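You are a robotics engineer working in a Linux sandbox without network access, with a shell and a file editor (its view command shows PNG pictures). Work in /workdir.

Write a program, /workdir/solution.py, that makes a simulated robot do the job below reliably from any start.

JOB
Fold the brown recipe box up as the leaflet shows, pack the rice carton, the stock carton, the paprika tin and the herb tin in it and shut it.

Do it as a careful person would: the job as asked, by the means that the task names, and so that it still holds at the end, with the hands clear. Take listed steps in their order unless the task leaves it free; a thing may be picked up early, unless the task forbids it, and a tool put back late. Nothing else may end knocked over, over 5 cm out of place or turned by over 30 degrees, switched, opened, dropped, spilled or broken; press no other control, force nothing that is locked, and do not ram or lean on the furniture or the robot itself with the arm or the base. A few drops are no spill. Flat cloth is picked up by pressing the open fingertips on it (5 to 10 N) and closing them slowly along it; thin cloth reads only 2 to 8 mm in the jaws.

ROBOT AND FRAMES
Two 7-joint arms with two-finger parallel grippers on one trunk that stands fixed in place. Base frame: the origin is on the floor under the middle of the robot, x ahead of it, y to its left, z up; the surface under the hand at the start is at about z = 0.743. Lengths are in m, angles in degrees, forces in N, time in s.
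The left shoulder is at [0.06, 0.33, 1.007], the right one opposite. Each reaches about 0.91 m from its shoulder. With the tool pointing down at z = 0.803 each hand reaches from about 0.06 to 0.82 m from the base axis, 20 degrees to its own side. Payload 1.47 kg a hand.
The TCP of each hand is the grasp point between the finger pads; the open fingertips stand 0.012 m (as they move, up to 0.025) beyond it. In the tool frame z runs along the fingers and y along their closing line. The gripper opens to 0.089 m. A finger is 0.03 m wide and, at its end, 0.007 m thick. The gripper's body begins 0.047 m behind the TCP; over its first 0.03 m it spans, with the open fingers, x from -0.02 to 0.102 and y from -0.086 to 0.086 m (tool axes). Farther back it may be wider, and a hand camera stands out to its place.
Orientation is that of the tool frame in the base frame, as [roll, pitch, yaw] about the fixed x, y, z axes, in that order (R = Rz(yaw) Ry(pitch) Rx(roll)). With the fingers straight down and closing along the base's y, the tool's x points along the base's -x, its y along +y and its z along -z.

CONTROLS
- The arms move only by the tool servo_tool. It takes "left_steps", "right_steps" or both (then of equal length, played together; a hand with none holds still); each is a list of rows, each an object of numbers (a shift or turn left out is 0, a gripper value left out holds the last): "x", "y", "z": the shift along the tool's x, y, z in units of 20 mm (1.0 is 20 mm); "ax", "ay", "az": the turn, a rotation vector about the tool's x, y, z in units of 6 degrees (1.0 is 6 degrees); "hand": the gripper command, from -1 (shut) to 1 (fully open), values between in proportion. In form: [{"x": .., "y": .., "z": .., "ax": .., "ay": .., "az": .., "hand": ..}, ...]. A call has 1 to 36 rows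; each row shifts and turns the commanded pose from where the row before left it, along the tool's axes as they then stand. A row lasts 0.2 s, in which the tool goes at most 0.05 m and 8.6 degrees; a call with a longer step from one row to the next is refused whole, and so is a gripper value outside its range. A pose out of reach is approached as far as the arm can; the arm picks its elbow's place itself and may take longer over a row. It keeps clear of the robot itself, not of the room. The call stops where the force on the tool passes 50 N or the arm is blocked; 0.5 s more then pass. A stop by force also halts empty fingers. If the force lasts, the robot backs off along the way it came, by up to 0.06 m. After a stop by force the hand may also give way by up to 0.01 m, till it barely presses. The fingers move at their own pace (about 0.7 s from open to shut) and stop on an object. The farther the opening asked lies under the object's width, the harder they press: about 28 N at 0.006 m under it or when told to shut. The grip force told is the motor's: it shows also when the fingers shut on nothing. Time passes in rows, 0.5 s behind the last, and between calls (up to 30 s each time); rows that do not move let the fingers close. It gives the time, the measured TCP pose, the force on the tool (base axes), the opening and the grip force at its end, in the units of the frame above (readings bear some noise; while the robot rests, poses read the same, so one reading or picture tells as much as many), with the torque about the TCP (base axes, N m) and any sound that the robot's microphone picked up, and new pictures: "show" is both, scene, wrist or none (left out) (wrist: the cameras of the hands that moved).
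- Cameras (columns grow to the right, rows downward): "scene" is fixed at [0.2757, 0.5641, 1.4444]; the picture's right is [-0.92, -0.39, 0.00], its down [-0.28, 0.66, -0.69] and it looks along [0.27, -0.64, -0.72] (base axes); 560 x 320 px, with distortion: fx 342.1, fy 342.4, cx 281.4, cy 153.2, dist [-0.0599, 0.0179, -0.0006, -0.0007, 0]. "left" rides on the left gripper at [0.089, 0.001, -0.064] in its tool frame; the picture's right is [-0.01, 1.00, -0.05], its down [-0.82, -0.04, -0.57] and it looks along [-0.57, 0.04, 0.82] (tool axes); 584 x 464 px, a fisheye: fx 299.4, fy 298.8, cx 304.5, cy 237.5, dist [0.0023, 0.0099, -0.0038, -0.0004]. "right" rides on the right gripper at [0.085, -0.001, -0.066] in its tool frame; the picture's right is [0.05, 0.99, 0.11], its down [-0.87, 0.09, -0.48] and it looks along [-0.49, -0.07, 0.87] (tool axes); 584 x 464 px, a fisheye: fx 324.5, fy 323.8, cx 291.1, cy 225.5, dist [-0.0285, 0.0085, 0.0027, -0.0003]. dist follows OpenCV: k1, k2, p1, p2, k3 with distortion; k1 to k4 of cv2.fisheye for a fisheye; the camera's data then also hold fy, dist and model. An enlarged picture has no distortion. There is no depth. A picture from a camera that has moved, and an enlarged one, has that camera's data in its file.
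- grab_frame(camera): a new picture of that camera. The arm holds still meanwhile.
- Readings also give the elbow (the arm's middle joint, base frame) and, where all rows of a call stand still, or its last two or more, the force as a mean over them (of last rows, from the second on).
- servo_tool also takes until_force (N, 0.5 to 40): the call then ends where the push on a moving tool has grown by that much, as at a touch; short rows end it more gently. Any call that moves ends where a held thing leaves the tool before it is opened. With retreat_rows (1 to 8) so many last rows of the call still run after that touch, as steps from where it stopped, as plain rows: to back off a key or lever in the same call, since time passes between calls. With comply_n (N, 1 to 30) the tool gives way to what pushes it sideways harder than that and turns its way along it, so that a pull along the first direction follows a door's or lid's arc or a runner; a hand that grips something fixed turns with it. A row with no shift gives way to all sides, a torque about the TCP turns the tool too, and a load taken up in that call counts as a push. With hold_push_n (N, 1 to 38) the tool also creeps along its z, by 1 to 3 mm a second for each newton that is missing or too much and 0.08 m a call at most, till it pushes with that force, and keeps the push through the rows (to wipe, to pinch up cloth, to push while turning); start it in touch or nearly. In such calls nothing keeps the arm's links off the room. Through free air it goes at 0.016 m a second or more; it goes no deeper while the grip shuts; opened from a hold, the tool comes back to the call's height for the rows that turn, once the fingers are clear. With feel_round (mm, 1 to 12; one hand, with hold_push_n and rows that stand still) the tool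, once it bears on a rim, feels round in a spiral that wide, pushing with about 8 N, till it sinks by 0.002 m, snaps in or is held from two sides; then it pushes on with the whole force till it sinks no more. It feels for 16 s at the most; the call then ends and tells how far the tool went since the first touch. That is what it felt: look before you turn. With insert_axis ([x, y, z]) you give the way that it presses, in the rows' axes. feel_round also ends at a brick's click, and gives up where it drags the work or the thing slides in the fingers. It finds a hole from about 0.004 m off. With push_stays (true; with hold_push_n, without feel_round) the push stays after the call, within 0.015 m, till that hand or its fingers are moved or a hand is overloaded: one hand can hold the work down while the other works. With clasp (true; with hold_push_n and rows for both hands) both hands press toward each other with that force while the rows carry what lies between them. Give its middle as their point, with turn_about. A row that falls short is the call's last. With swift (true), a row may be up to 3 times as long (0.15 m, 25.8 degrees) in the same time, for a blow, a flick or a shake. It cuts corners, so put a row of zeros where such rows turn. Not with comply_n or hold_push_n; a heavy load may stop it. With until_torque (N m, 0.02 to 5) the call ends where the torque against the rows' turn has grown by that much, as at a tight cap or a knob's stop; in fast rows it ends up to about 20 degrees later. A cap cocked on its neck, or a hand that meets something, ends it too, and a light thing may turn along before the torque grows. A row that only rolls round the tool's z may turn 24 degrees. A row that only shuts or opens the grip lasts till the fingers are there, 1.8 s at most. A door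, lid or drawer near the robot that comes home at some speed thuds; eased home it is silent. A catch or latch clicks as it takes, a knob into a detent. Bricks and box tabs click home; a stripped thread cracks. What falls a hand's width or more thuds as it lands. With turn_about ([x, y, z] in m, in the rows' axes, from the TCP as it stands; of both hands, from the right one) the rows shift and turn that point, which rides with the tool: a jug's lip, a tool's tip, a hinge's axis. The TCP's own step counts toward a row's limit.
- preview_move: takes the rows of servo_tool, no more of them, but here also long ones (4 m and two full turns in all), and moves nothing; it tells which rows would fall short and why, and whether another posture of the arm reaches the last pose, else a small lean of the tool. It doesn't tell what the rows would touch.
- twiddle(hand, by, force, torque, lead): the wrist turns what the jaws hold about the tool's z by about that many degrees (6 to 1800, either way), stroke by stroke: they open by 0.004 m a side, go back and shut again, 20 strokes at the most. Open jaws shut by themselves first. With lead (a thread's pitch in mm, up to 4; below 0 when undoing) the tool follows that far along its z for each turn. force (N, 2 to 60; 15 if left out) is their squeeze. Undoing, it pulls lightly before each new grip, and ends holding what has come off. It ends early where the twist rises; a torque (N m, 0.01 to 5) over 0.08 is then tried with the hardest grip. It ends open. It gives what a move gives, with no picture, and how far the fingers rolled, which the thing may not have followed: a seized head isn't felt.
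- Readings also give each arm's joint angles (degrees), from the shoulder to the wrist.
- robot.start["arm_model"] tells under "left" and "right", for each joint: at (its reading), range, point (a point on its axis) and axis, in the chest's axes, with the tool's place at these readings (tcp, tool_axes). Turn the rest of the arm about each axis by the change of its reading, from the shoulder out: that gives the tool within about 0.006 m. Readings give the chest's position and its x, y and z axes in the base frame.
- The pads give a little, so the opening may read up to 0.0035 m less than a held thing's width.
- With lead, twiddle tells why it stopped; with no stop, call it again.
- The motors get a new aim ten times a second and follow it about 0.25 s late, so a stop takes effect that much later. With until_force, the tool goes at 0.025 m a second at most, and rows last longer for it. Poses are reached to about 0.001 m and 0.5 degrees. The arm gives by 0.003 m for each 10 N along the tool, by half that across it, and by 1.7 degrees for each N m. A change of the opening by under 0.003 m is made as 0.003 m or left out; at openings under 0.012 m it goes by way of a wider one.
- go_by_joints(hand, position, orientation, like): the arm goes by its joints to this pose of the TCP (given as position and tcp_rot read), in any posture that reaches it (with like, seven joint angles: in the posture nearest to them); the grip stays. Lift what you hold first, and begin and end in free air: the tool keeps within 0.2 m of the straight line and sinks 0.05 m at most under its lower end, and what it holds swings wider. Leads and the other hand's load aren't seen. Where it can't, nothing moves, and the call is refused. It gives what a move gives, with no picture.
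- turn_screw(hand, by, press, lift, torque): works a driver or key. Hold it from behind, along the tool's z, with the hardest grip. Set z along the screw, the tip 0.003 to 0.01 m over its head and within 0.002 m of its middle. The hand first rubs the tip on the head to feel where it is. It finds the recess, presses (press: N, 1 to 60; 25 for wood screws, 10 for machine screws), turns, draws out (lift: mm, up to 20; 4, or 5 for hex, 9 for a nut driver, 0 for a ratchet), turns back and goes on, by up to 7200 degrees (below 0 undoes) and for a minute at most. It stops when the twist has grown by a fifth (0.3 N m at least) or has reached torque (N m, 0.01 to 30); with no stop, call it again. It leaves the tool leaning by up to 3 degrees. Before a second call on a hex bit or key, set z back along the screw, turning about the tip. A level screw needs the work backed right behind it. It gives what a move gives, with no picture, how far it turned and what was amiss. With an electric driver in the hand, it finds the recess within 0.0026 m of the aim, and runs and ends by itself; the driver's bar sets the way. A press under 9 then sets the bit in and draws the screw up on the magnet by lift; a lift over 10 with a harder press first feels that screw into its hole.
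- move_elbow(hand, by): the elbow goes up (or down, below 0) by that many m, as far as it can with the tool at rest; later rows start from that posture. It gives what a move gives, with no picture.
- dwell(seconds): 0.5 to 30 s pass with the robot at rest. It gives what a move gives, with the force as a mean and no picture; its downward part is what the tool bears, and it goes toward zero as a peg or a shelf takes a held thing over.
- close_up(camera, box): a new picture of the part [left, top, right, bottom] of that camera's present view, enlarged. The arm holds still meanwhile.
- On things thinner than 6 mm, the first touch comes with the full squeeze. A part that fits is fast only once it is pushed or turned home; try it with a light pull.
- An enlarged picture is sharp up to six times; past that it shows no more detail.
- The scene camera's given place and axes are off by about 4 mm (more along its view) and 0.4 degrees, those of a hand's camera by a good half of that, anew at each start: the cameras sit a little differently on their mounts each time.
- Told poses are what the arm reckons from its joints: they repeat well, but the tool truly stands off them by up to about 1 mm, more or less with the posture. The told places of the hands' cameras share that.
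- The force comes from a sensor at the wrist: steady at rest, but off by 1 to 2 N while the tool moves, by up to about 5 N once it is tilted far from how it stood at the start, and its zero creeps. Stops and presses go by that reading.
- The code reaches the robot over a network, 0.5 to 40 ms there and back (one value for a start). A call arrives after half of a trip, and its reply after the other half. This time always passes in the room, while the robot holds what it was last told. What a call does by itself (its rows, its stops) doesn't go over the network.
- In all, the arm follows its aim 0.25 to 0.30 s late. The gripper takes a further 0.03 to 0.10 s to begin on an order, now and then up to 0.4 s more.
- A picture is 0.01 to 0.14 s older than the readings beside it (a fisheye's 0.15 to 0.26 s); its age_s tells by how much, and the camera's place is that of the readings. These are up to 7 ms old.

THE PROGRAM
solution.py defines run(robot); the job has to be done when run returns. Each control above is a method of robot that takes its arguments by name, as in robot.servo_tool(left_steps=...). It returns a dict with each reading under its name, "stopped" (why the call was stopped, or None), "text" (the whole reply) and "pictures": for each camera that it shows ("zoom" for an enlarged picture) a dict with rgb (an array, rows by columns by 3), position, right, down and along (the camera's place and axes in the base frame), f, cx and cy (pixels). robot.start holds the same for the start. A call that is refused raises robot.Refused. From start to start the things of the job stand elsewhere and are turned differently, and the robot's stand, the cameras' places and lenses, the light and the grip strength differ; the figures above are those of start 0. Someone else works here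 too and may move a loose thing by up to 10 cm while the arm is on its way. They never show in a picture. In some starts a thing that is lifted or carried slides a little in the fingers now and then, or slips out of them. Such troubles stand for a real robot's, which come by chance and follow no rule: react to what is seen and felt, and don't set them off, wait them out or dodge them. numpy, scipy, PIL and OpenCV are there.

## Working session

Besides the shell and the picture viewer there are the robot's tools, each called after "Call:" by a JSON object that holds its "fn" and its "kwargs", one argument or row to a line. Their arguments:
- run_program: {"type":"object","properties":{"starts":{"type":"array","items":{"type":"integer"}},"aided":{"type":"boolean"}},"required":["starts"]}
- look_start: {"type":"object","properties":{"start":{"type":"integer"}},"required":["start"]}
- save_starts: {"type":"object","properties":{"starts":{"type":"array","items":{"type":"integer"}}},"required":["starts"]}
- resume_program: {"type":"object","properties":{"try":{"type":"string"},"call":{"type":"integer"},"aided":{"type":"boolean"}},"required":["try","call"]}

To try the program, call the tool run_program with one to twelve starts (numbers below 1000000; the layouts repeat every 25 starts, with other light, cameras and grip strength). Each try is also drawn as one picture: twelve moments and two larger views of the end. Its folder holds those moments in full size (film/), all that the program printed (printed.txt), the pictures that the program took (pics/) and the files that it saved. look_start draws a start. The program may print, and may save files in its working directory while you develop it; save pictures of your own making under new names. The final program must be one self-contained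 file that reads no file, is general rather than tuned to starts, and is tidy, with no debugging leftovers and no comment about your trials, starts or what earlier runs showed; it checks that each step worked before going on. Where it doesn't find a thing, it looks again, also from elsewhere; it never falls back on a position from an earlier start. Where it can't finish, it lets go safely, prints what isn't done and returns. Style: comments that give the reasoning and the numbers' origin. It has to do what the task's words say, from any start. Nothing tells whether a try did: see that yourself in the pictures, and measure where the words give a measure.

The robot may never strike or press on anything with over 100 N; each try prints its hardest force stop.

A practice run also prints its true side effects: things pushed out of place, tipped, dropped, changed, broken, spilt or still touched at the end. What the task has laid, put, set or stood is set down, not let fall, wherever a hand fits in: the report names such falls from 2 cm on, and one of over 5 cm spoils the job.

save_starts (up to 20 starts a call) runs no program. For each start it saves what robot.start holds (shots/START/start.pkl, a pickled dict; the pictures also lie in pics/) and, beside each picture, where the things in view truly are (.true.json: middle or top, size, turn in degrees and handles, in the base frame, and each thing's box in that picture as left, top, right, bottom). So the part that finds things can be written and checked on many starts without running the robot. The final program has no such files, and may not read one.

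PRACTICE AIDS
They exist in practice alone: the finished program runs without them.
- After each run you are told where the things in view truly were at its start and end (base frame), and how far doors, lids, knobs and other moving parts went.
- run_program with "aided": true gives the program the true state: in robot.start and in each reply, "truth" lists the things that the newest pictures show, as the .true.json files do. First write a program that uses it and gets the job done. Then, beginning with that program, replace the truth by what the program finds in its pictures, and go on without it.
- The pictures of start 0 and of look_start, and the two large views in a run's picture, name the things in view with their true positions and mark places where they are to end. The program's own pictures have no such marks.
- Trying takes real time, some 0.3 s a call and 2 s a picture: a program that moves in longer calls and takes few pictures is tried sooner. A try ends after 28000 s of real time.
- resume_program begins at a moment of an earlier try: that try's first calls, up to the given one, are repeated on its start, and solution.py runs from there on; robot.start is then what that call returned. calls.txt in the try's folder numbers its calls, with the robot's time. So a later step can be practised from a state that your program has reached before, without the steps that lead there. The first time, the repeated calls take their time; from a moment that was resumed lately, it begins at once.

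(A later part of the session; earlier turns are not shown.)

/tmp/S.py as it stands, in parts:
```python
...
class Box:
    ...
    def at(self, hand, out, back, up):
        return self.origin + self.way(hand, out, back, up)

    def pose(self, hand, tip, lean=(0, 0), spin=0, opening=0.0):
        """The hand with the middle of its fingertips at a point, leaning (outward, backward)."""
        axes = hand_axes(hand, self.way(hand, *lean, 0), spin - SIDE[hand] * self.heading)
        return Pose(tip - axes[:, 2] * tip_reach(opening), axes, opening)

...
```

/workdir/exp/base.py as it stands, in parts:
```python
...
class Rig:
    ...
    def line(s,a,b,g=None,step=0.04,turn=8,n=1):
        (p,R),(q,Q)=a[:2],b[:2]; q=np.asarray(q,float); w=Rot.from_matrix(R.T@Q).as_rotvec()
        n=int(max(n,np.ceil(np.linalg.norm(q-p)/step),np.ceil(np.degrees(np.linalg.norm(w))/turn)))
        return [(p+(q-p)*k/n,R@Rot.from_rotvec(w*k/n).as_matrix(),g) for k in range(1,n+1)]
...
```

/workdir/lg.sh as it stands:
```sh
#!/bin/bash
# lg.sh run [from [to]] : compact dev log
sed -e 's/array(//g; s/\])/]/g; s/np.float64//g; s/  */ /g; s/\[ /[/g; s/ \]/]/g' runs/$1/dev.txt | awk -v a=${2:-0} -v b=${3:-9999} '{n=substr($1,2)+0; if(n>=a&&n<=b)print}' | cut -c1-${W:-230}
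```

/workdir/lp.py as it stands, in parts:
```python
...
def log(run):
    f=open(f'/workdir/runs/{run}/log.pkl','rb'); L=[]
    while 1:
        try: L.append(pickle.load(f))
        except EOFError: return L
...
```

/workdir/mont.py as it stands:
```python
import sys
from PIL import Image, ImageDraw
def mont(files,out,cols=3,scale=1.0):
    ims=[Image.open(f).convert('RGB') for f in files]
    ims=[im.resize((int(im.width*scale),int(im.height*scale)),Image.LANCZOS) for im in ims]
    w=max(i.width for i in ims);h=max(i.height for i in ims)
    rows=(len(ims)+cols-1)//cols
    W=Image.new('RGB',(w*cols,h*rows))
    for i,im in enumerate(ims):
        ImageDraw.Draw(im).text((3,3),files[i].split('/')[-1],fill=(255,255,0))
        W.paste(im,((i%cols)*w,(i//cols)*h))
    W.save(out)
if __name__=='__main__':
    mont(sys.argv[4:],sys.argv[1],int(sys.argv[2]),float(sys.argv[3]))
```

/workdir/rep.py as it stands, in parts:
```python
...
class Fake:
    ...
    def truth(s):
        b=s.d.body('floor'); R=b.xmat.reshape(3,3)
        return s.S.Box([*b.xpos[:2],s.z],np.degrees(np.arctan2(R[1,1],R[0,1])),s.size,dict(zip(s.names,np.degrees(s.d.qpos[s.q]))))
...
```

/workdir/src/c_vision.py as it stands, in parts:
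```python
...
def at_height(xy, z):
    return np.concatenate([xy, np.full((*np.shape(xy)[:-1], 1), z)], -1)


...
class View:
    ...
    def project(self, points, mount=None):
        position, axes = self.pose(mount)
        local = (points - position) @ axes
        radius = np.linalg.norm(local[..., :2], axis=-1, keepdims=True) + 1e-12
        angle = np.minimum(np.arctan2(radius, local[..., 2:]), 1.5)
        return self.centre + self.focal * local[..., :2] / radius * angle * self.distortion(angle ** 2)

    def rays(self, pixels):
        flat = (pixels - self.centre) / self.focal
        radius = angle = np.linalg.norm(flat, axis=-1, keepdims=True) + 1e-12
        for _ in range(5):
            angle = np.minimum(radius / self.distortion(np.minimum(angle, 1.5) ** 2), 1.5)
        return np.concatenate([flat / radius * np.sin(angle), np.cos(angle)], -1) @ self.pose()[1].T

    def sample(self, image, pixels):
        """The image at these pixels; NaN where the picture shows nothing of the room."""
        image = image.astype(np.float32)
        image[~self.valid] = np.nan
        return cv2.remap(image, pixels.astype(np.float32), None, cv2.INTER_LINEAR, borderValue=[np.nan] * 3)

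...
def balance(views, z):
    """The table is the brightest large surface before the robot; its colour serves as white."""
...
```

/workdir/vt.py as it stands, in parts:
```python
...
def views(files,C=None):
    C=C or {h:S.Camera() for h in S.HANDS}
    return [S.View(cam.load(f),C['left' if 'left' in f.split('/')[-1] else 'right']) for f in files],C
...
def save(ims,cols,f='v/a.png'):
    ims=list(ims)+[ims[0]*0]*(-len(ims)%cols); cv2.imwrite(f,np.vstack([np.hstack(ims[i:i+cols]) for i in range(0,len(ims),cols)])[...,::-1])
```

```bash
cd /workdir && python - <<'E'
import lp
for n,k,kw,r in lp.log('046_start24'):
    if n in (158,162): print(n,[[round(x[c]*20,1) for c in 'xyz'] for x in kw['left_steps']], r['text'][:260].replace('\n',' / '), r['left_tcp_rot'])
E
python lp.py 046_start8 155 238 | cut -c1-150
```

```text
158 [[-0.0, 0.0, 2.7], [-0.0, 0.0, 2.7], [-0.0, 0.0, 2.7], [-0.0, 0.0, 2.7], [-0.0, 0.0, 2.7], [-0.0, 0.0, 2.7], [-0.0, 0.0, 2.7]] time_s: 354.5 / left_position: [0.4818, 0.1172, 0.7661] / left_tcp_rot: [-179.8, 0.3, -174.9] / left_force: [-0.9, 0.4, 8.1] / left_torque: [0.01, 0.03, 0.01] / left_width: 0.0032 / left_grasp_force: 21.2 / left_joint angles: [45.0, 21.2, -17.8, 128.2, 12.1, 31.8, -156.8] / l [-179.8, 0.3, -174.9]
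162 [[-0.5, 0.0, -4.8], [-0.5, -0.1, -4.8], [-0.5, -0.1, -4.8], [-0.5, -0.2, -4.8], [-0.5, -0.2, -4.8], [-0.5, -0.3, -4.8]] time_s: 364.6 / left_position: [0.4835, 0.1184, 0.7912] / left_tcp_rot: [-176.0, 0.5, -175.2] / left_force: [0.6, 0.4, 1.0] / left_torque: [0.1, -0.07, 0.01] / left_width: 0.0032 / left_grasp_force: 21.5 / left_joint angles: [42.2, 16.6, -16.4, 129.7, 14.5, 32.7, -160.7] / le [-176.0, 0.5, -175.2]
[215.7 133.6  57.3] [517.9  22.4 743.7] -2.0
155 350s 36r |L -105.3 -13.7 106.8 w35.9 g0 F -0.2 0.3 0.0 |R 119.6 -106.7 170.4 w0.0 g17 F -0.3 -0.0 -0.1  
156 352s 9r |L -104.0 -11.5 17.8 w35.9 g0 F -0.1 -0.0 0.4 |R 119.7 -106.8 170.4 w0.0 g17 F -0.3 -0.1 0.0  
157 353s 1r |L -104.2 -11.6 17.6 w3.2 g19 F 0.0 0.0 0.2 |R 119.7 -106.8 170.4 w0.0 g17 F -0.2 -0.1 -0.1  
158 355s 7r |L -103.1 -10.6 2.7 w3.2 g19 F -0.6 -1.4 7.0 |R 119.7 -106.9 170.4 w0.0 g17 F -0.3 -0.0 -0.1  
159 356s 3r |L -103.1 -10.6 2.7 w3.2 g19 F -0.3 -1.6 7.3 |R 120.5 -104.2 170.5 w0.0 g16 F -0.3 -0.0 0.0  
161 364s 32r |L -103.1 -10.5 2.7 w3.2 g18 F -0.5 -2.0 7.4 |R 252.4 -55.6 33.3 w0.0 g17 F -2.3 0.2 -0.7  
162 366s 6r |L -101.6 -9.6 28.2 w3.2 g18 F -0.8 0.4 -0.1 |R 252.4 -55.7 33.4 w0.0 g17 F -2.5 0.1 -0.6  
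163 367s 2r |L -101.7 -9.8 28.4 w3.2 g18 F -0.2 -0.3 -0.6 |R 216.3 -55.6 13.3 w0.0 g17 F -2.5 0.0 -0.5  
164 368s 5r |L -101.3 -9.5 7.8 w2.7 g18 F -0.4 -0.0 0.5 |R 216.6 -55.5 13.3 w0.0 g17 F -2.1 0.1 -1.2  
165 369s 1r |L -100.7 -8.9 3.2 w2.7 g18 F 0.1 -0.2 0.0 |R 216.7 -55.4 13.2 w0.0 g17 F -2.0 -0.1 -1.4  
166 370s 1r |L -101.1 -8.9 2.8 w2.7 g19 F -1.1 -2.3 7.5 |R 216.7 -55.5 13.3 w0.0 g17 F -2.0 0.2 -1.3  
167 370s 1r |L -100.9 -8.6 2.8 w2.7 g18 F -1.9 -3.6 10.5 |R 216.7 -55.5 13.4 w0.0 g17 F -1.9 0.4 -1.4  
168 375s 21r |L -104.3 -6.1 2.8 w3.5 g18 F -4.8 0.3 10.3 |R 123.4 -11.6 92.9 w0.0 g17 F 3.8 -1.5 0.8  
169 378s 10r |L -104.9 -5.8 2.7 w4.1 g19 F -5.8 0.4 10.6 |R 67.5 -10.5 72.8 w0.0 g16 F 2.6 -0.1 2.9  
170 380s 7r |L -103.3 -6.0 2.8 w3.5 g19 F -3.9 0.5 10.6 |R 93.7 -11.6 71.6 w56.7 g1 F -0.8 0.2 1.7  
171 381s 5r |L -103.3 -5.9 2.7 w3.5 g19 F -3.7 0.6 9.8 |R 93.3 -11.7 52.0 w59.9 g0 F 0.9 0.1 1.8  
172 384s 10r |L -102.8 -6.1 2.7 w4.1 g19 F -3.2 0.8 9.9 |R 94.1 -11.8 15.6 w27.3 g1 F -1.8 -0.3 3.3  
173 386s 5r |L -99.7 -6.3 3.0 w3.5 g19 F 1.0 0.7 9.2 |R 101.6 -13.3 16.6 w20.5 g18 F -3.4 -1.1 0.2  
174 386s 1r |L -100.1 -6.4 3.0 w3.2 g18 F 0.4 1.0 9.3 |R 101.8 -13.5 16.5 w20.0 g17 F -3.2 -1.1 0.6  
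175 387s 1r |L -100.2 -6.4 3.0 w3.2 g18 F 0.4 0.8 8.9 |R 102.0 -13.3 16.4 w19.7 g17 F -2.7 -1.9 0.6  
176 388s 3r |L -100.2 -6.3 3.0 w3.2 g19 F 0.3 0.7 9.5 |R 102.0 -13.3 16.6 w19.7 g16 F -2.5 -1.7 0.6  
177 389s 1r |L -100.2 -6.3 3.0 w3.2 g19 F 0.5 0.8 9.2 |R 102.5 -13.3 17.1 w18.4 g14 F -2.6 -1.8 0.2  
178 390s 3r |L -100.5 -6.4 2.8 w3.2 g18 F 0.1 1.3 9.2 |R 105.7 -12.8 16.8 w11.1 g13 F 2.3 -3.2 0.4  
179 392s 1r |L -101.0 -6.3 2.8 w3.2 g18 F -0.3 2.0 8.5 |R 106.0 -12.9 16.7 w9.7 g18 F 2.0 -3.1 -0.2  
180 393s 3r |L -101.1 -5.9 2.7 w3.2 g18 F -0.6 1.1 8.9 |R 105.9 -13.0 16.7 w9.7 g18 F 2.0 -2.7 0.2  
181 394s 1r |L -101.3 -5.8 2.7 w3.2 g18 F -0.9 2.1 8.7 |R 105.8 -12.6 16.4 w9.7 g18 F 4.5 -5.6 6.9  
182 394s 1r |L -102.1 -6.4 2.7 w3.2 g18 F -0.4 3.8 1.9 |R 104.9 -12.2 16.4 w10.0 g18 F 2.9 -4.3 6.2  
183 395s 1r |L -102.1 -6.4 2.8 w3.2 g19 F -0.4 3.7 2.0 |R 104.9 -12.2 16.4 w10.0 g19 F 2.8 -4.6 6.0  
184 396s 1r |L -102.1 -6.4 2.8 w3.2 g18 F -0.6 3.7 1.9 |R 104.8 -12.2 16.4 w10.0 g18 F 2.9 -4.4 6.3  
185 397s 1r |L -102.1 -6.4 2.8 w3.2 g18 F -0.5 3.7 2.0 |R 104.8 -12.2 16.4 w10.0 g18 F 2.8 -4.5 6.0  
186 397s 1r |L -102.1 -6.4 2.8 w3.2 g18 F -0.7 3.5 2.1 |R 104.8 -12.2 16.4 w10.0 g18 F 2.8 -4.3 6.0  
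187 398s 1r |L -103.0 -7.5 2.9 w3.2 g18 F -0.7 3.6 0.9 |R 104.5 -12.3 16.4 w10.0 g19 F 2.4 -4.0 6.0  
188 399s 1r |L -103.2 -7.6 2.9 w3.2 g18 F -1.0 3.8 1.0 |R 104.5 -12.3 16.4 w10.0 g19 F 2.4 -4.2 5.9  
189 400s 1r |L -101.9 -9.1 2.8 w44.8 g0 F 0.1 -0.1 1.3 |R 103.8 -10.8 16.3 w9.7 g18 F -0.0 -1.7 4.1  
190 402s 6r |L -139.1 -41.6 174.6 w0.0 g17 F -0.4 0.2 -0.2 |R 104.3 -10.8 16.3 w9.7 g18 F 0.0 0.0 2.9  
192 407s 21r |L -250.1 -43.3 37.1 w0.0 g17 F 0.2 0.5 0.4 |R 104.3 -11.4 16.0 w9.2 g19 F -0.3 0.1 2.5  
193 409s 5r |L -250.0 -43.5 37.3 w0.0 g17 F 0.4 0.5 0.6 |R 105.4 -12.3 37.1 w9.2 g18 F -0.3 -0.2 -0.7  
194 410s 2r |L -215.5 -43.5 16.8 w0.0 g16 F -0.6 -0.0 0.2 |R 105.6 -12.2 36.9 w9.2 g18 F 0.0 -0.2 -0.4  
195 411s 5r |L -215.6 -43.5 16.8 w0.0 g14 F -0.7 -0.0 0.3 |R 105.4 -11.2 16.8 w9.2 g19 F 0.8 0.1 -0.1  
196 412s 1r |L -215.9 -43.5 17.1 w0.0 g15 F -1.3 -0.2 0.2 |R 104.2 -11.2 15.7 w9.2 g18 F 1.2 -0.8 7.2  
197 413s 1r |L -215.8 -43.5 17.1 w0.0 g14 F -1.4 0.1 0.4 |R 104.1 -11.2 15.7 w9.2 g18 F 2.0 -2.0 7.8  
198 418s 21r |L -120.9 0.5 96.9 w0.0 g17 F -0.8 -0.7 0.2 |R 104.2 -10.4 15.7 w9.2 g17 F 1.2 -0.2 5.9  
199 420s 10r |L -65.1 0.5 75.5 w0.0 g17 F -1.5 -0.2 1.7 |R 104.8 -10.4 15.6 w9.2 g18 F 2.1 -0.9 7.1  
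200 422s 7r |L -92.6 0.6 75.5 w55.9 g1 F 0.4 -0.4 2.2 |R 104.7 -10.4 15.5 w9.2 g18 F 1.9 -0.3 7.1  
201 424s 5r |L -91.8 0.9 55.8 w59.1 g0 F -0.2 0.6 2.6 |R 104.7 -10.4 15.5 w9.2 g18 F 2.0 -0.6 7.2  
202 427s 10r |L -95.6 1.5 20.7 w27.3 g2 F -0.0 0.4 0.4 |R 104.0 -10.4 15.5 w9.2 g18 F -0.1 0.2 0.2  stopped in row 10 (left hand): the held 
203 428s 1r |L -95.8 1.8 16.1 w26.7 g2 F -0.0 0.7 3.7 |R 104.0 -10.4 15.5 w9.7 g18 F 1.6 -1.1 8.2  
204 430s 5r |L -101.6 0.8 16.9 w21.6 g17 F 3.1 1.4 0.6 |R 101.1 -11.1 15.5 w9.7 g19 F -1.8 -1.1 7.8  
205 431s 1r |L -101.8 0.7 16.9 w21.3 g17 F 2.9 0.9 0.6 |R 101.0 -11.1 15.5 w9.7 g18 F -2.8 -0.8 5.6  
206 432s 1r |L -102.7 0.7 16.6 w19.7 g18 F 2.5 0.7 0.9 |R 101.0 -11.1 15.4 w9.7 g18 F -2.3 -0.6 7.2  
207 433s 3r |L -103.4 0.8 16.3 w18.1 g15 F 2.5 0.2 1.3 |R 101.1 -11.1 15.3 w9.7 g18 F -2.1 -1.4 8.7  
208 435s 1r |L -106.1 0.5 16.3 w9.7 g17 F -2.2 1.8 -0.1 |R 102.5 -10.8 15.2 w9.7 g18 F -0.1 -2.0 7.5  
209 436s 3r |L -105.0 1.0 16.2 w9.2 g17 F -2.2 0.7 -0.1 |R 103.6 -10.6 14.9 w9.7 g18 F 1.5 -3.1 8.0  
210 437s 1r |L -104.8 1.4 16.2 w9.2 g17 F -3.1 -1.6 7.7 |R 103.8 -10.5 14.9 w9.7 g18 F 1.5 -1.9 8.0  
211 438s 1r |L -104.8 1.1 16.2 w9.2 g17 F -2.2 0.7 3.0 |R 103.9 -10.5 14.8 w9.7 g19 F 1.8 -1.4 8.3  
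212 438s 1r |L -104.5 0.2 16.3 w9.2 g18 F -1.4 1.8 -0.3 |R 104.0 -10.5 14.8 w9.7 g18 F 1.1 -1.1 6.8  
213 439s 1r |L -104.6 0.9 15.9 w9.2 g16 F -1.6 0.1 3.6 |R 104.0 -10.5 14.7 w9.7 g18 F 2.4 -1.9 8.3  
214 440s 1r |L -104.7 0.4 16.1 w9.2 g17 F -1.7 1.8 -0.4 |R 104.1 -10.5 14.7 w9.7 g18 F 1.9 -1.8 7.8  
215 441s 1r |L -104.7 0.3 16.1 w9.2 g18 F -1.9 2.0 0.1 |R 104.1 -10.6 14.6 w9.7 g19 F 1.2 -0.6 7.0  
216 441s 1r |L -104.7 0.7 16.1 w9.2 g17 F -2.8 0.0 2.4 |R 104.0 -10.6 14.6 w9.7 g17 F 1.3 -2.0 6.3  
217 442s 1r |L -104.6 0.9 15.9 w9.2 g17 F -2.4 1.2 1.5 |R 104.1 -10.4 14.5 w9.7 g19 F 1.1 -0.3 6.6  
218 443s 1r |L -103.6 0.4 17.4 w44.3 g0 F -0.2 -0.6 0.1 |R 103.8 -10.5 14.4 w9.7 g18 F 0.9 -1.5 6.6  
219 445s 5r |L -100.7 -0.3 69.5 w0.0 g15 F 0.1 -0.5 0.2 |R 103.7 -10.5 14.3 w9.7 g18 F -0.3 -0.8 4.8  
220 446s 1r |L -100.6 -0.2 63.2 w0.0 g15 F -0.2 -0.0 0.2 |R 103.7 -10.4 14.3 w9.7 g18 F -0.1 -1.3 5.1  
221 446s 1r |L -100.1 0.5 60.9 w0.0 g16 F -0.7 -2.5 7.0 |R 103.7 -10.5 14.2 w9.2 g18 F -0.1 -0.6 4.7 click, click 
222 447s 1r |L -99.1 0.9 59.9 w0.0 g16 F -1.0 -5.2 15.1 |R 103.7 -10.4 14.1 w9.2 g18 F 0.5 -0.3 6.1  
223 448s 1r |L -98.8 0.9 58.9 w0.0 g15 F -1.6 -8.4 22.4 |R 103.7 -10.4 14.1 w9.2 g18 F -0.7 1.2 3.8  
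224 449s 1r |L -100.7 0.2 86.7 w0.0 g15 F -0.2 0.2 0.2 |R 103.9 -10.5 14.0 w9.7 g18 F -0.1 -0.4 4.5 click, click 
225 450s 1r |L -100.7 0.4 86.9 w0.0 g16 F 0.0 -0.2 0.1 |R 104.0 -10.8 14.1 w9.7 g18 F -0.2 -0.2 2.4  
226 450s 1r |L -100.7 0.4 86.8 w0.0 g16 F -0.1 -0.1 0.3 |R 104.1 -11.1 14.3 w9.7 g18 F 0.0 -0.2 1.4  
227 451s 1r |L -100.7 0.4 86.8 w0.0 g16 F -0.1 -0.0 0.3 |R 104.1 -11.1 14.3 w9.7 g18 F 0.1 -0.6 1.0  
228 452s 1r |L -100.7 0.4 86.8 w0.0 g16 F -0.2 -0.0 0.3 |R 104.1 -11.0 14.4 w9.7 g18 F 0.1 -0.4 0.5  
229 453s 1r |L -100.7 0.4 86.8 w0.0 g16 F -0.1 -0.2 0.4 |R 104.1 -11.0 15.9 w44.3 g0 F 0.0 -0.3 0.0  
230 454s 5r |L -100.8 0.4 86.8 w0.0 g16 F -0.1 -0.0 0.2 |R 100.5 0.3 69.2 w0.0 g17 F -0.1 -0.2 0.0  
231 455s 1r |L -100.7 0.3 86.8 w0.0 g15 F -0.3 -0.1 0.3 |R 99.8 1.0 66.6 w0.0 g17 F 0.0 -0.6 4.6  
232 456s 1r |L -100.7 0.2 86.9 w0.0 g16 F -0.2 0.1 0.4 |R 98.3 2.7 64.5 w0.0 g17 F 0.3 -1.3 12.3  
233 457s 1r |L -100.6 0.0 87.1 w0.0 g16 F 0.0 -0.1 0.5 |R 96.9 4.8 63.3 w0.0 g17 F 2.2 -3.5 20.1  
234 458s 1r |L -100.6 0.0 87.1 w0.0 g15 F -0.2 -0.1 0.4 |R 96.8 5.5 62.8 w0.0 g17 F 2.4 -4.3 22.8  
235 458s 1r |L -100.6 -0.0 87.2 w0.0 g16 F -0.1 -0.2 0.2 |R 96.1 5.8 61.7 w0.0 g18 F 3.3 -5.6 29.0  
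236 460s 1r |L -99.9 0.4 86.8 w0.0 g16 F -0.5 -0.3 0.2 |R 95.2 7.2 60.9 w0.0 g17 F 5.9 -7.9 37.7  
237 462s 1r |L -101.1 0.5 86.2 w0.0 g16 F -0.1 -0.1 0.5 |R 101.1 -0.3 79.8 w0.0 g17 F -0.1 -0.0 0.1  
```

```bash
cd /workdir && cat > off.py <<'E'
import lp,sys,numpy as np
from scipy.spatial.transform import Rotation as R
S=lp.S; A={}; last={h:np.zeros(3) for h in S.HANDS}; lo,hi=(int(x) for x in sys.argv[2:4]) if len(sys.argv)>2 else (0,0)
for n,k,kw,r in lp.log(sys.argv[1]):
    if 'left_position' not in r: continue
    for h in S.HANDS:
        m=np.array(r[h+'_position']),R.from_euler('xyz',r[h+'_tcp_rot'],degrees=True)
        if h not in A or k!='servo_tool' or r['stopped']: A[h]=m; continue
        p,q=A[h]
        for x in kw[h+'_steps']: p=p+q.apply([x[c]*.02 for c in 'xyz']); q=q*R.from_rotvec([x['a'+c]*6 for c in 'xyz'],degrees=True)
        A[h]=p,q; e=(m[0]-p)*1000; F=np.array(r[h+'_force'])
        if (np.linalg.norm(F)<2.5 and np.linalg.norm(e-last[h])>1.6 and not hi) or (lo<=n<=hi and h[0] in sys.argv[4]): print(n,h,e,F,round(np.degrees((m[1]*q.inv()).magnitude()),1),r[h+'_width'],len(kw[h+'_steps'])); last[h]=e
E
python off.py 046_start24; echo; python off.py 046_start8
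```

```text
3 right [-0.5  0.9 -1.3] [ 0.1  0.  -0.2] 0.1 0.0 6
17 right [-0.2 -0.5  0. ] [ 0.2 -0.2  0.1] 0.1 0.0 2
50 right [ 1.3  0.1 -0.2] [-0.2  0.  -0.1] 0.4 0.0 10
92 right [-0.3  0.5  0.4] [-0.3  0.1  0. ] 0.3 0.0 19
123 right [-0.  -0.3 -1. ] [-0.2 -0.1  0.4] 0.3 0.05 10
141 right [0.8 1.  0.4] [0.  0.9 1.8] 0.4 0.0027 1
142 right [ 0.1 -0.4 -0.6] [-0.2  0.  -0.3] 0.4 0.0448 1
146 left [ 1.  -1.3  0.6] [0.2 0.  0.5] 0.6 0.03 36
151 left [ 0.8 -0.9  2.3] [ 0.2 -0.2  0.1] 0.2 0.0 36
155 left [ 1.8 -1.3  4.4] [0.1 0.1 0.5] 0.4 0.036 36
159 right [-0.   1.2 -0. ] [-0.1 -0.1  0.2] 0.5 0.0 3
166 right [ 0.9 -0.2  0.3] [-0.1 -0.2  0.1] 0.3 0.0 10

3 left [1.3 0.8 0.8] [-0.2 -0.2 -0.1] 0.4 0.0 6
17 left [ 0.  -0.1  0. ] [ 0.1 -0.2  0. ] 0.0 0.0 2
42 right [-0.9  0.1  1.7] [-0.6  0.3  2.2] 0.1 0.0 1
45 right [-0.6 -0.7  0.3] [ 0.1 -0.1  0. ] 0.3 0.0 1
63 left [ 1.3 -0.4 -1. ] [-0.1 -0.1 -0.2] 0.3 0.0 13
112 left [ 0.8 -0.8  0.6] [0.1 0.3 0.4] 0.4 0.0027 1
146 left [ 1.1 -0.3  2.1] [0.1 0.2 0.1] 0.3 0.03 36
151 left [-0.3 -1.4  2.9] [-0.1  0.   0.5] 0.4 0.0 36
155 left [ 1.1 -1.2  4.9] [0.3 0.2 0. ] 0.3 0.0359 36
192 left [-0.3 -1.8  4. ] [ 0.5 -0.2  0.4] 0.6 0.0 21
198 left [ 0.5 -1.5  5.3] [-0.7  0.8  0.2] 0.5 0.0 21
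209 left [ 1.   0.5 -0.2] [ 0.8  2.2 -0.1] 0.2 0.0092 3
218 left [ 0.3 -0.9  0.5] [-0.6  0.2  0.1] 0.3 0.0443 1
225 right [0.4 0.2 1.4] [-0.2  0.2  2.4] 0.5 0.0097 1
```

```bash
cd /workdir && python off.py 046_start24 138 158 l; python lp.py 046_start24 143 157 lj; for s in 0 16 21; do echo $s; python off.py 046_start$s | cut -c1-60; done
```

```text
138 left [-0.4 -0.  -0.1] [0.3 0.6 0.7] 0.3 0.0 36
139 left [-0.4 -0.  -0.1] [0.2 0.6 0.7] 0.3 0.0 3
140 left [-0.4 -0.4  0.3] [0.3 0.4 0.6] 0.2 0.0 7
141 left [-0.1 -0.2  0.3] [0.6 0.5 0.6] 0.3 0.0 1
142 left [-0.2 -0.3  0.2] [0.6 0.4 0.6] 0.3 0.0 1
143 left [-0.  -0.4 -0.7] [0.2 0.  0.3] 0.1 0.0 28
146 left [ 1.  -1.3  0.6] [0.2 0.  0.5] 0.6 0.03 36
147 left [ 1.  -0.1  1. ] [-0.1  0.   0.4] 0.3 0.03 8
148 left [ 1.4 -0.9  1.3] [0.5 0.3 0.6] 0.2 0.0027 1
149 left [ 0.6 -0.9  0.9] [ 0.1 -0.2  0.1] 0.4 0.0027 10
150 left [ 0.5 -0.9  1.3] [0.1 0.  0.2] 0.4 0.03 1
151 left [ 0.8 -0.9  2.3] [ 0.2 -0.2  0.1] 0.2 0.0 36
152 left [ 1.6 -0.7  2.5] [0.1 0.  0.3] 0.2 0.0 3
155 left [ 1.8 -1.3  4.4] [0.1 0.1 0.5] 0.4 0.036 36
156 left [ 1.8 -1.1  4.3] [ 0.1 -0.1  0.1] 0.1 0.036 9
157 left [ 1.7 -1.1  4.2] [0.  0.1 0. ] 0.1 0.0027 1
158 left [ 3.1 -1.6  8.7] [-0.9  0.4  8.1] 0.4 0.0032 7
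[209.4 136.8  63.3] [487.5  18.  739.1] 5.0
143 317s 28r |L -125.2 -86.2 169.3 w0.0 g19 F 0.0 0.2 0.3 J 40 -14 -9 138 -3 57 126  
146 325s 36r |L -101.4 30.7 102.6 w30.0 g0 F 0.0 0.2 0.5 J 40 12 -16 120 5 49 -148  
147 327s 8r |L -101.9 34.0 29.0 w30.0 g0 F -0.0 -0.1 0.4 J 40 21 -16 122 9 38 -158  
148 328s 1r |L -101.1 34.4 29.1 w2.7 g21 F -0.3 0.5 0.6 J 40 21 -16 122 9 38 -158  
149 331s 10r |L -101.3 26.8 22.1 w2.7 g21 F 0.2 0.1 0.1 J 40 21 -15 123 9 37 -158  
150 332s 1r |L -101.3 26.7 22.7 w30.0 g0 F 0.0 0.1 0.2 J 40 21 -15 123 9 37 -158  
151 340s 36r |L -122.1 -79.2 169.0 w0.0 g19 F 0.2 0.2 0.1 J 42 -13 -11 136 -3 56 111  
152 341s 3r |L -123.4 -84.7 172.5 w0.0 g20 F 0.0 0.1 0.3 J 40 -14 -9 137 -2 57 126  
155 349s 36r |L -100.5 -0.6 106.3 w36.0 g0 F -0.1 0.1 0.5 J 48 8 -21 126 4 47 -144  
156 351s 9r |L -100.0 1.7 16.9 w36.0 g0 F 0.1 0.1 0.1 J 44 19 -17 128 10 34 -155  
157 352s 1r |L -100.0 1.6 16.6 w2.7 g21 F -0.1 0.0 0.0 J 44 19 -17 128 10 34 -155  
0
56 right [ 1.8  0.2 -0. ] [-0.1  0.1 -0.2] 0.3 0.0 9
82 right [ 1.2 -1.1 -1. ] [ 0.4 -0.2  0.4] 0.3 0.0 2
93 right [1.3 0.  0.6] [ 1.6 -0.7  1.6] 0.4 0.0 2
99 right [1.9 1.6 1.2] [0.3 0.4 0.1] 0.4 0.0 28
120 right [2.4 0.1 0.9] [ 0.1  0.  -0.4] 0.4 0.0 4
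123 right [0.7 0.4 1. ] [ 0.9 -0.3  0.1] 0.4 0.0 15
167 left [-0.5 -1.2  1.4] [-0.5 -0.2  0.1] 0.3 0.03 36
167 right [1.9 1.1 0.2] [ 0.3  0.  -0.3] 0.4 0.0 36
176 left [-1.3 -1.   4.1] [-0.2  0.1  0. ] 0.4 0.036 36
201 left [0.2 0.3 0.2] [-0.1  0.1  0.8] 0.3 0.0032 1
206 right [ 0.6 -0.2 -0.3] [ 0.2  0.4 -1. ] 0.1 0.0092 5
240 right [-0.2 -0.4  1.6] [ 0.2  0.1 -0.4] 0.4 0.0 36
16
36 right [-1.3  0.9 -0.9] [0.6 0.3 0. ] 0.1 0.0759 11
43 right [-0.1  0.  -0.1] [-0.2  0.4  0.3] 0.0 0.0531 1
89 right [0.5 1.4 0.8] [-0.5 -0.2  0. ] 0.1 0.0 1
118 right [-0.4  1.5  2.5] [-0.8  1.4 -0.6] 0.2 0.0 7
131 right [0.3 0.7 1. ] [ 0.4  0.6 -0.4] 0.3 0.0026 2
154 left [1.5 0.5 1.2] [ 0.2 -0.3  0.2] 0.4 0.03 36
163 left [1.4 0.8 4.6] [ 0.1 -0.1  0.1] 0.2 0.036 36
180 right [-1.4  1.4  1.4] [-1.   2.1 -0.7] 0.6 0.0182 5
192 right [-0.1  0.5  1.2] [-0.1  0.1 -0.4] 0.2 0.0092 5
221 right [0.2 1.3 2.6] [0.8 1.  1.7] 0.6 0.0092 1
226 right [-0.6  0.6  1.3] [-0.1  0.6 -0.5] 0.4 0.0 1
21
79 left [ 0.6 -1.4  0.6] [ 0.4  0.6 -0.3] 0.3 0.0 8
114 right [-0.5 -0.6  1.5] [-0.5  0.5  0. ] 0.2 0.0 1
137 right [1.2 0.9 0.7] [-0.3 -0.6 -0.1] 0.3 0.0 8
159 left [ 0.3  0.2 -0. ] [ 0.4 -0.1 -0.1] 0.5 0.0 9
176 left [ 0.5 -1.1  1.2] [ 0.5  0.  -0.2] 0.4 0.0301 36
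181 left [ 0.4 -1.1  3.3] [ 0.2  0.  -0.1] 0.4 0.0 36
193 left [ 0.1 -1.7  5. ] [ 0.2  0.1 -1. ] 0.3 0.0029 2
198 right [-0.5  0.7  2. ] [-0.4 -0.6  2. ] 0.2 0.0 10
202 right [0.5 0.7 0.3] [0.9 1.3 0.3] 0.6 0.02 5
213 left [-1.8 -1.7  4.3] [ 0.4  0.5 -0.6] 0.5 0.0 21
219 left [ 0.7 -1.5  4.8] [ 0.9  1.3 -0.3] 0.5 0.0 21
226 left [-0.5 -2.6  4.9] [ 0.3 -2.4 -0.3] 0.4 0.0196 1
236 left [-0.2 -1.1  4.2] [ 0.1  0.7 -0.1] 0.4 0.0452 1
254 left [-0.3 -1.7  5.9] [ 0.3  0.4 -0.2] 0.6 0.0 36
```

```bash
cd /workdir && ./lg.sh 046_start8 30 | grep -v fold_ear; ./lg.sh 046_start12 17 50
```

```text
[31 63s] > carry
[38 74s] fit 2 0.93 at [587.5 -31.5] 32.3 err ([-0.5, -0.5], 0.3, 0) 
[38 74s] > slide
[48 88s] fit 2 0.74 at [517.3 14.9] 2.4 err ([-0.7, -1.1], 0.4, 0) 
[48 88s] > slide
[58 98s] fit 2 0.78 at [505.5 25.] -3.0 err ([-0.5, 0.], -0.0, 0) 
[58 98s] > raise_walls
[58 98s] > raise_back_wall right
[78 156s] fit 2 0.76 at [502.7 26.8] -2.1 err ([0.7, 0.8], -0.1, 0) rlw=11
[78 156s] > raise_front_wall 0.003
[93 202s] fit 2 0.88 at [507.2 26.1] -0.7 err ([0.2, 1.1], 0.3, 0) front=73(+0) rlw=11
[93 202s] > hold_front_wall left
[100 210s] fit 1 0.80 at [505.5 24.5] -3.4 err ([0.5, 0.5], -0.4, 0) back=72(+2) front=90(+0)
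[121 262s] fit 2 0.88 at [506.5 24.5] -3.6 err ([0.5, 1.5], 0.4, 0) front=73(+1) rbe=87(+0) rfe=90(-4) rlw=11
[121 262s] > hold_front_wall right
[128 269s] fit 1 0.86 at [504.4 24.6] -3.4 err ([0.4, 1.6], 0.6, 0) back=69(+0) front=90(-0) rbe=86(+0) rfe=90(-4) rlw=11
[145 317s] fit 2 0.89 at [505.2 23.8] -3.5 err ([0.2, 0.8], -0.5, 0) front=73(+1) lbe=88(-1) lfe=89(-2) rbe=86(+0) rfe=90(-4) rlw=11
[145 317s] > fold_sides
[145 317s] > nudge_back_wall left
[154 341s] fit 2 0.91 at [505.2 24.4] -2.2 err ([0.2, 0.4], -0.2, 0) front=73(+0) lbe=88(-1) lfe=89(-2) rbe=86(+1) rfe=90(-3) rlw=11
[154 341s] > clamp_ears left
[160 356s] fit 1 0.57 at [507.5 23.] -2.3 err ([0.5, 1.], -0.3, 0) back=91(-6) front=87(-2) lbe=90(-3) lfe=90(-4) rlw=11
[160 356s] fit 1 0.57 at [507.6 23.] -2.3 err ([0.6, 1.], -0.3, 0) back=91(-6) front=87(-2) lbe=90(-3) lfe=90(-4) rlw=11
[160 356s] > stand_side_up right
[168 375s] > roll_side_in right
[191 402s] fit 1 0.75 at [517.9 22.4] -2.0 err ([-0.1, 0.4], 0.0, 0) back=90(-5) front=86(-1) lid=-6(+7) rbe=90(+0) rfe=90(+0) ri=108(-18) rlw=108 ro=90(+0) rt=73(+17)
[191 402s] > stand_side_up left
[198 418s] > roll_side_in left
[202 427s] # ['stopped in row 10 (left hand): the held thing left the tool; the commanded pose is now the measured one']
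[218 443s] > seat_tabs left
[221 446s] # ['heard: click, click']
[224 449s] # ['heard: click, click']
[229 453s] > seat_tabs right
[238 462s] end {'right top': 80, 'left top': 94, 'right lid wing': 94, 'right inner': 99, 'right outer': 90, 'left lid wing': 0, 'left inner': 86, 'left outer': 90, 'right front ear': 90, 'right back ear': 90}
[17 30s] fit 8 0.89 at [564.6 114.2] -91.1 err None 
[17 30s] item rice carton ([489.7, 330.2], [104.5, 52.3, 31.5]) err ([-0.3, 1.2], 0, [1.5, 0.3, 1.5])
[17 30s] item stock carton ([688.8, -265.3], [66. , 37.2, 29.8]) err ([-0.2, 1.7], 0, [0. , -0.8, 1.8])
[17 30s] item paprika tin ([431.3, -276.5], [45.3, 45.3, 27.9]) err ([-0.7, 1.5], 0, [-0.7, -0.7, 0.9])
[17 30s] item herb tin ([659.6, 269.3], [46.6, 46.6, 28.]) err ([-0.4, 0.3], 0, [0.6, 0.6, 1.])
[17 30s] > lay_out
[17 30s] > set_aside rice carton
[17 30s] > pick rice carton
[19 39s] item rice carton ([490.2, 327.4], [103.9, 52.3, 30.9]) err ([0.2, -1.6], -1, [0.9, 0.3, 0.9])
[22 44s] > carry
[26 51s] > set_aside paprika tin
[26 51s] > pick paprika tin
[28 56s] item paprika tin None err None
[40 74s] item paprika tin ([431.6, -276.4], [45.1, 45.1, 28.1]) err ([-0.4, 1.6], 0, [-0.9, -0.9, 1.1])
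[40 74s] > pick paprika tin
[42 77s] item paprika tin None err None
```

```bash
cd /workdir && ls runs/046_start12/pics | head -30 | tr '\n' ' '; python mont.py v/a.png 2 0.9 runs/046_start12/pics/019_*.png runs/046_start12/pics/028_*.png runs/046_start24/pics/028_*.png runs/046_start16/pics/019_*.png
```

```text
000_left.json 000_left.png 000_right.json 000_right.png 000_scene.json 000_scene.png 005_left.json 005_left.png 006_right.json 006_right.png 008_left.json 008_left.png 009_right.json 009_right.png 012_left.json 012_left.png 013_right.json 013_right.png 016_left.json 016_left.png 017_right.json 017_right.png 024_left.json 024_left.png 035_right.json 035_right.png 037_left.json 037_left.png 038_right.json 038_right.png Traceback (most recent call last):
  File "/workdir/mont.py", line 14, in <module>
    mont(sys.argv[4:],sys.argv[1],int(sys.argv[2]),float(sys.argv[3]))
    ~~~~^^^^^^^^^^^^^^^^^^^^^^^^^^^^^^^^^^^^^^^^^^^^^^^^^^^^^^^^^^^^^^
  File "/workdir/mont.py", line 4, in mont
    ims=[Image.open(f).convert('RGB') for f in files]
         ~~~~~~~~~~^^^
    fp = builtins.open(filename, "rb")
FileNotFoundError: [Errno 2] No such file or directory: 'runs/046_start12/pics/019_*.png'
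```

View /workdir/v/a.png

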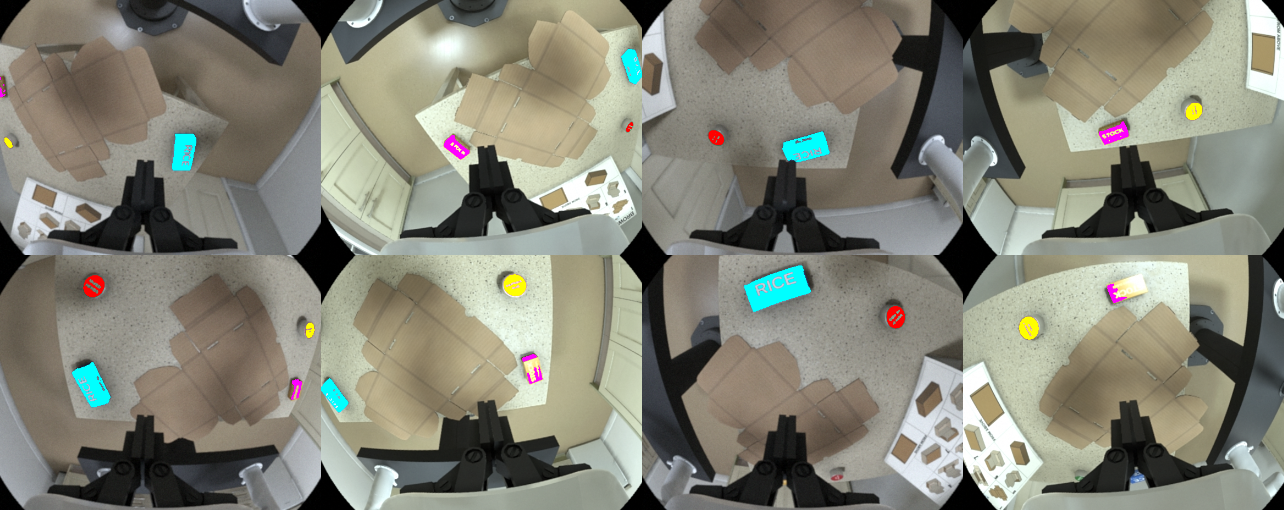

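```bash
cd /workdir && python mont.py v/a.png 3 0.7 runs/046_start12/pics/024_*.png runs/046_start12/pics/035_*.png runs/046_start24/pics/035_*.png
```

```text
(no output)
```

View /workdir/v/a.png

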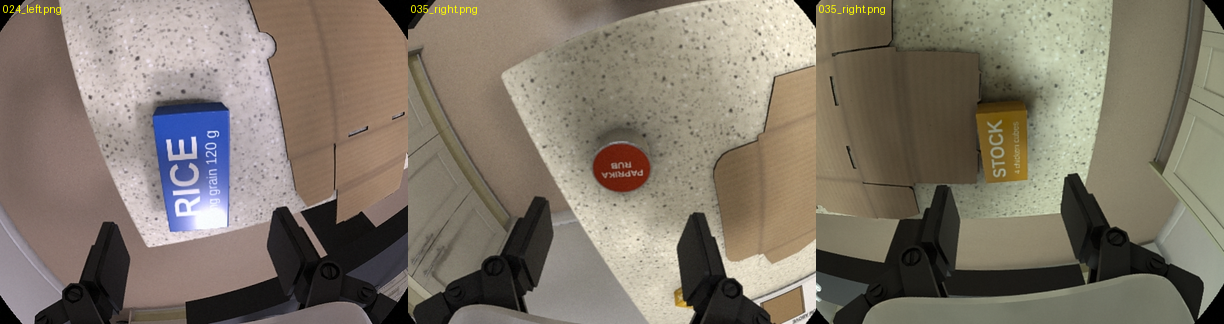

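```bash
cd /workdir && cat > cs.py <<'E'
import vt,glob,numpy as np,tr,cv2,lp
S=vt.S; D={n:[] for n in S.PRINTS}; bg=[]
def add(V,T):
    for v in V:
        col=v.colour; rb=np.dstack([col[...,0]-col[...,1],col[...,2]-col[...,1]]); far=v.valid.copy()
        for n in S.PRINTS:
            if n not in T: far[:]=0; continue
            t=T[n]; g=np.stack(np.meshgrid(*[np.linspace(-.012,.012,7)]*2),-1); p=v.project(S.at_height(g+t['centre'][:2],t['foot_top_z'][1]))
            x=v.sample(rb,p).reshape(-1,2); far&=np.linalg.norm(np.cross(v.rays(np.stack(np.meshgrid(range(584),range(464)),-1)),t['centre']-v.pose()[0]),axis=2)>.075
            if np.isfinite(x).all(): D[n].append(x[np.argsort(-np.hypot(*x.T))[5:20]].mean(0))
        bg.append(rb[far][::7])
for i in range(25):
    V,C=vt.views([f'/workdir/shots/{i}/pics/000_{h}.png' for h in S.HANDS]); S.balance(V,.74); add(V,tr.truth(i))
for i in (0,8,12,16,21,24):
    f=sorted(glob.glob(f'/workdir/runs/046_start{i}/pics/*t.png')); V,C=vt.views(f[2:11]+f[11:12]*(i==12)); S.balance(V[:8],.74); add(V,tr.truth(i))
im=np.full((700,700,3),255,np.uint8); px=lambda x:np.clip((np.array(x)*(200,-200)+(250,330)).astype(int),0,699)
b=px(np.vstack(bg)); h=np.zeros((700,700)); np.add.at(h,(b[:,1],b[:,0]),1); im[:]=np.clip(255-70*np.log1p(h),0,255)[...,None]
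for n,c in zip(D,((0,0,255),(230,170,0),(255,0,0),(0,170,0))):
    for p in px(D[n]): cv2.circle(im,tuple(p),2,c,-1)
for k in np.arange(-2,2.1,.5): cv2.line(im,tuple(px((k,-3))),tuple(px((k,3))),(200,200,200)if k else(0,0,0)); cv2.line(im,tuple(px((-3,k))),tuple(px((3,k))),(200,200,200)if k else(0,0,0))
vt.save([im],1)
E
python cs.py
```

```text
(no output)
```

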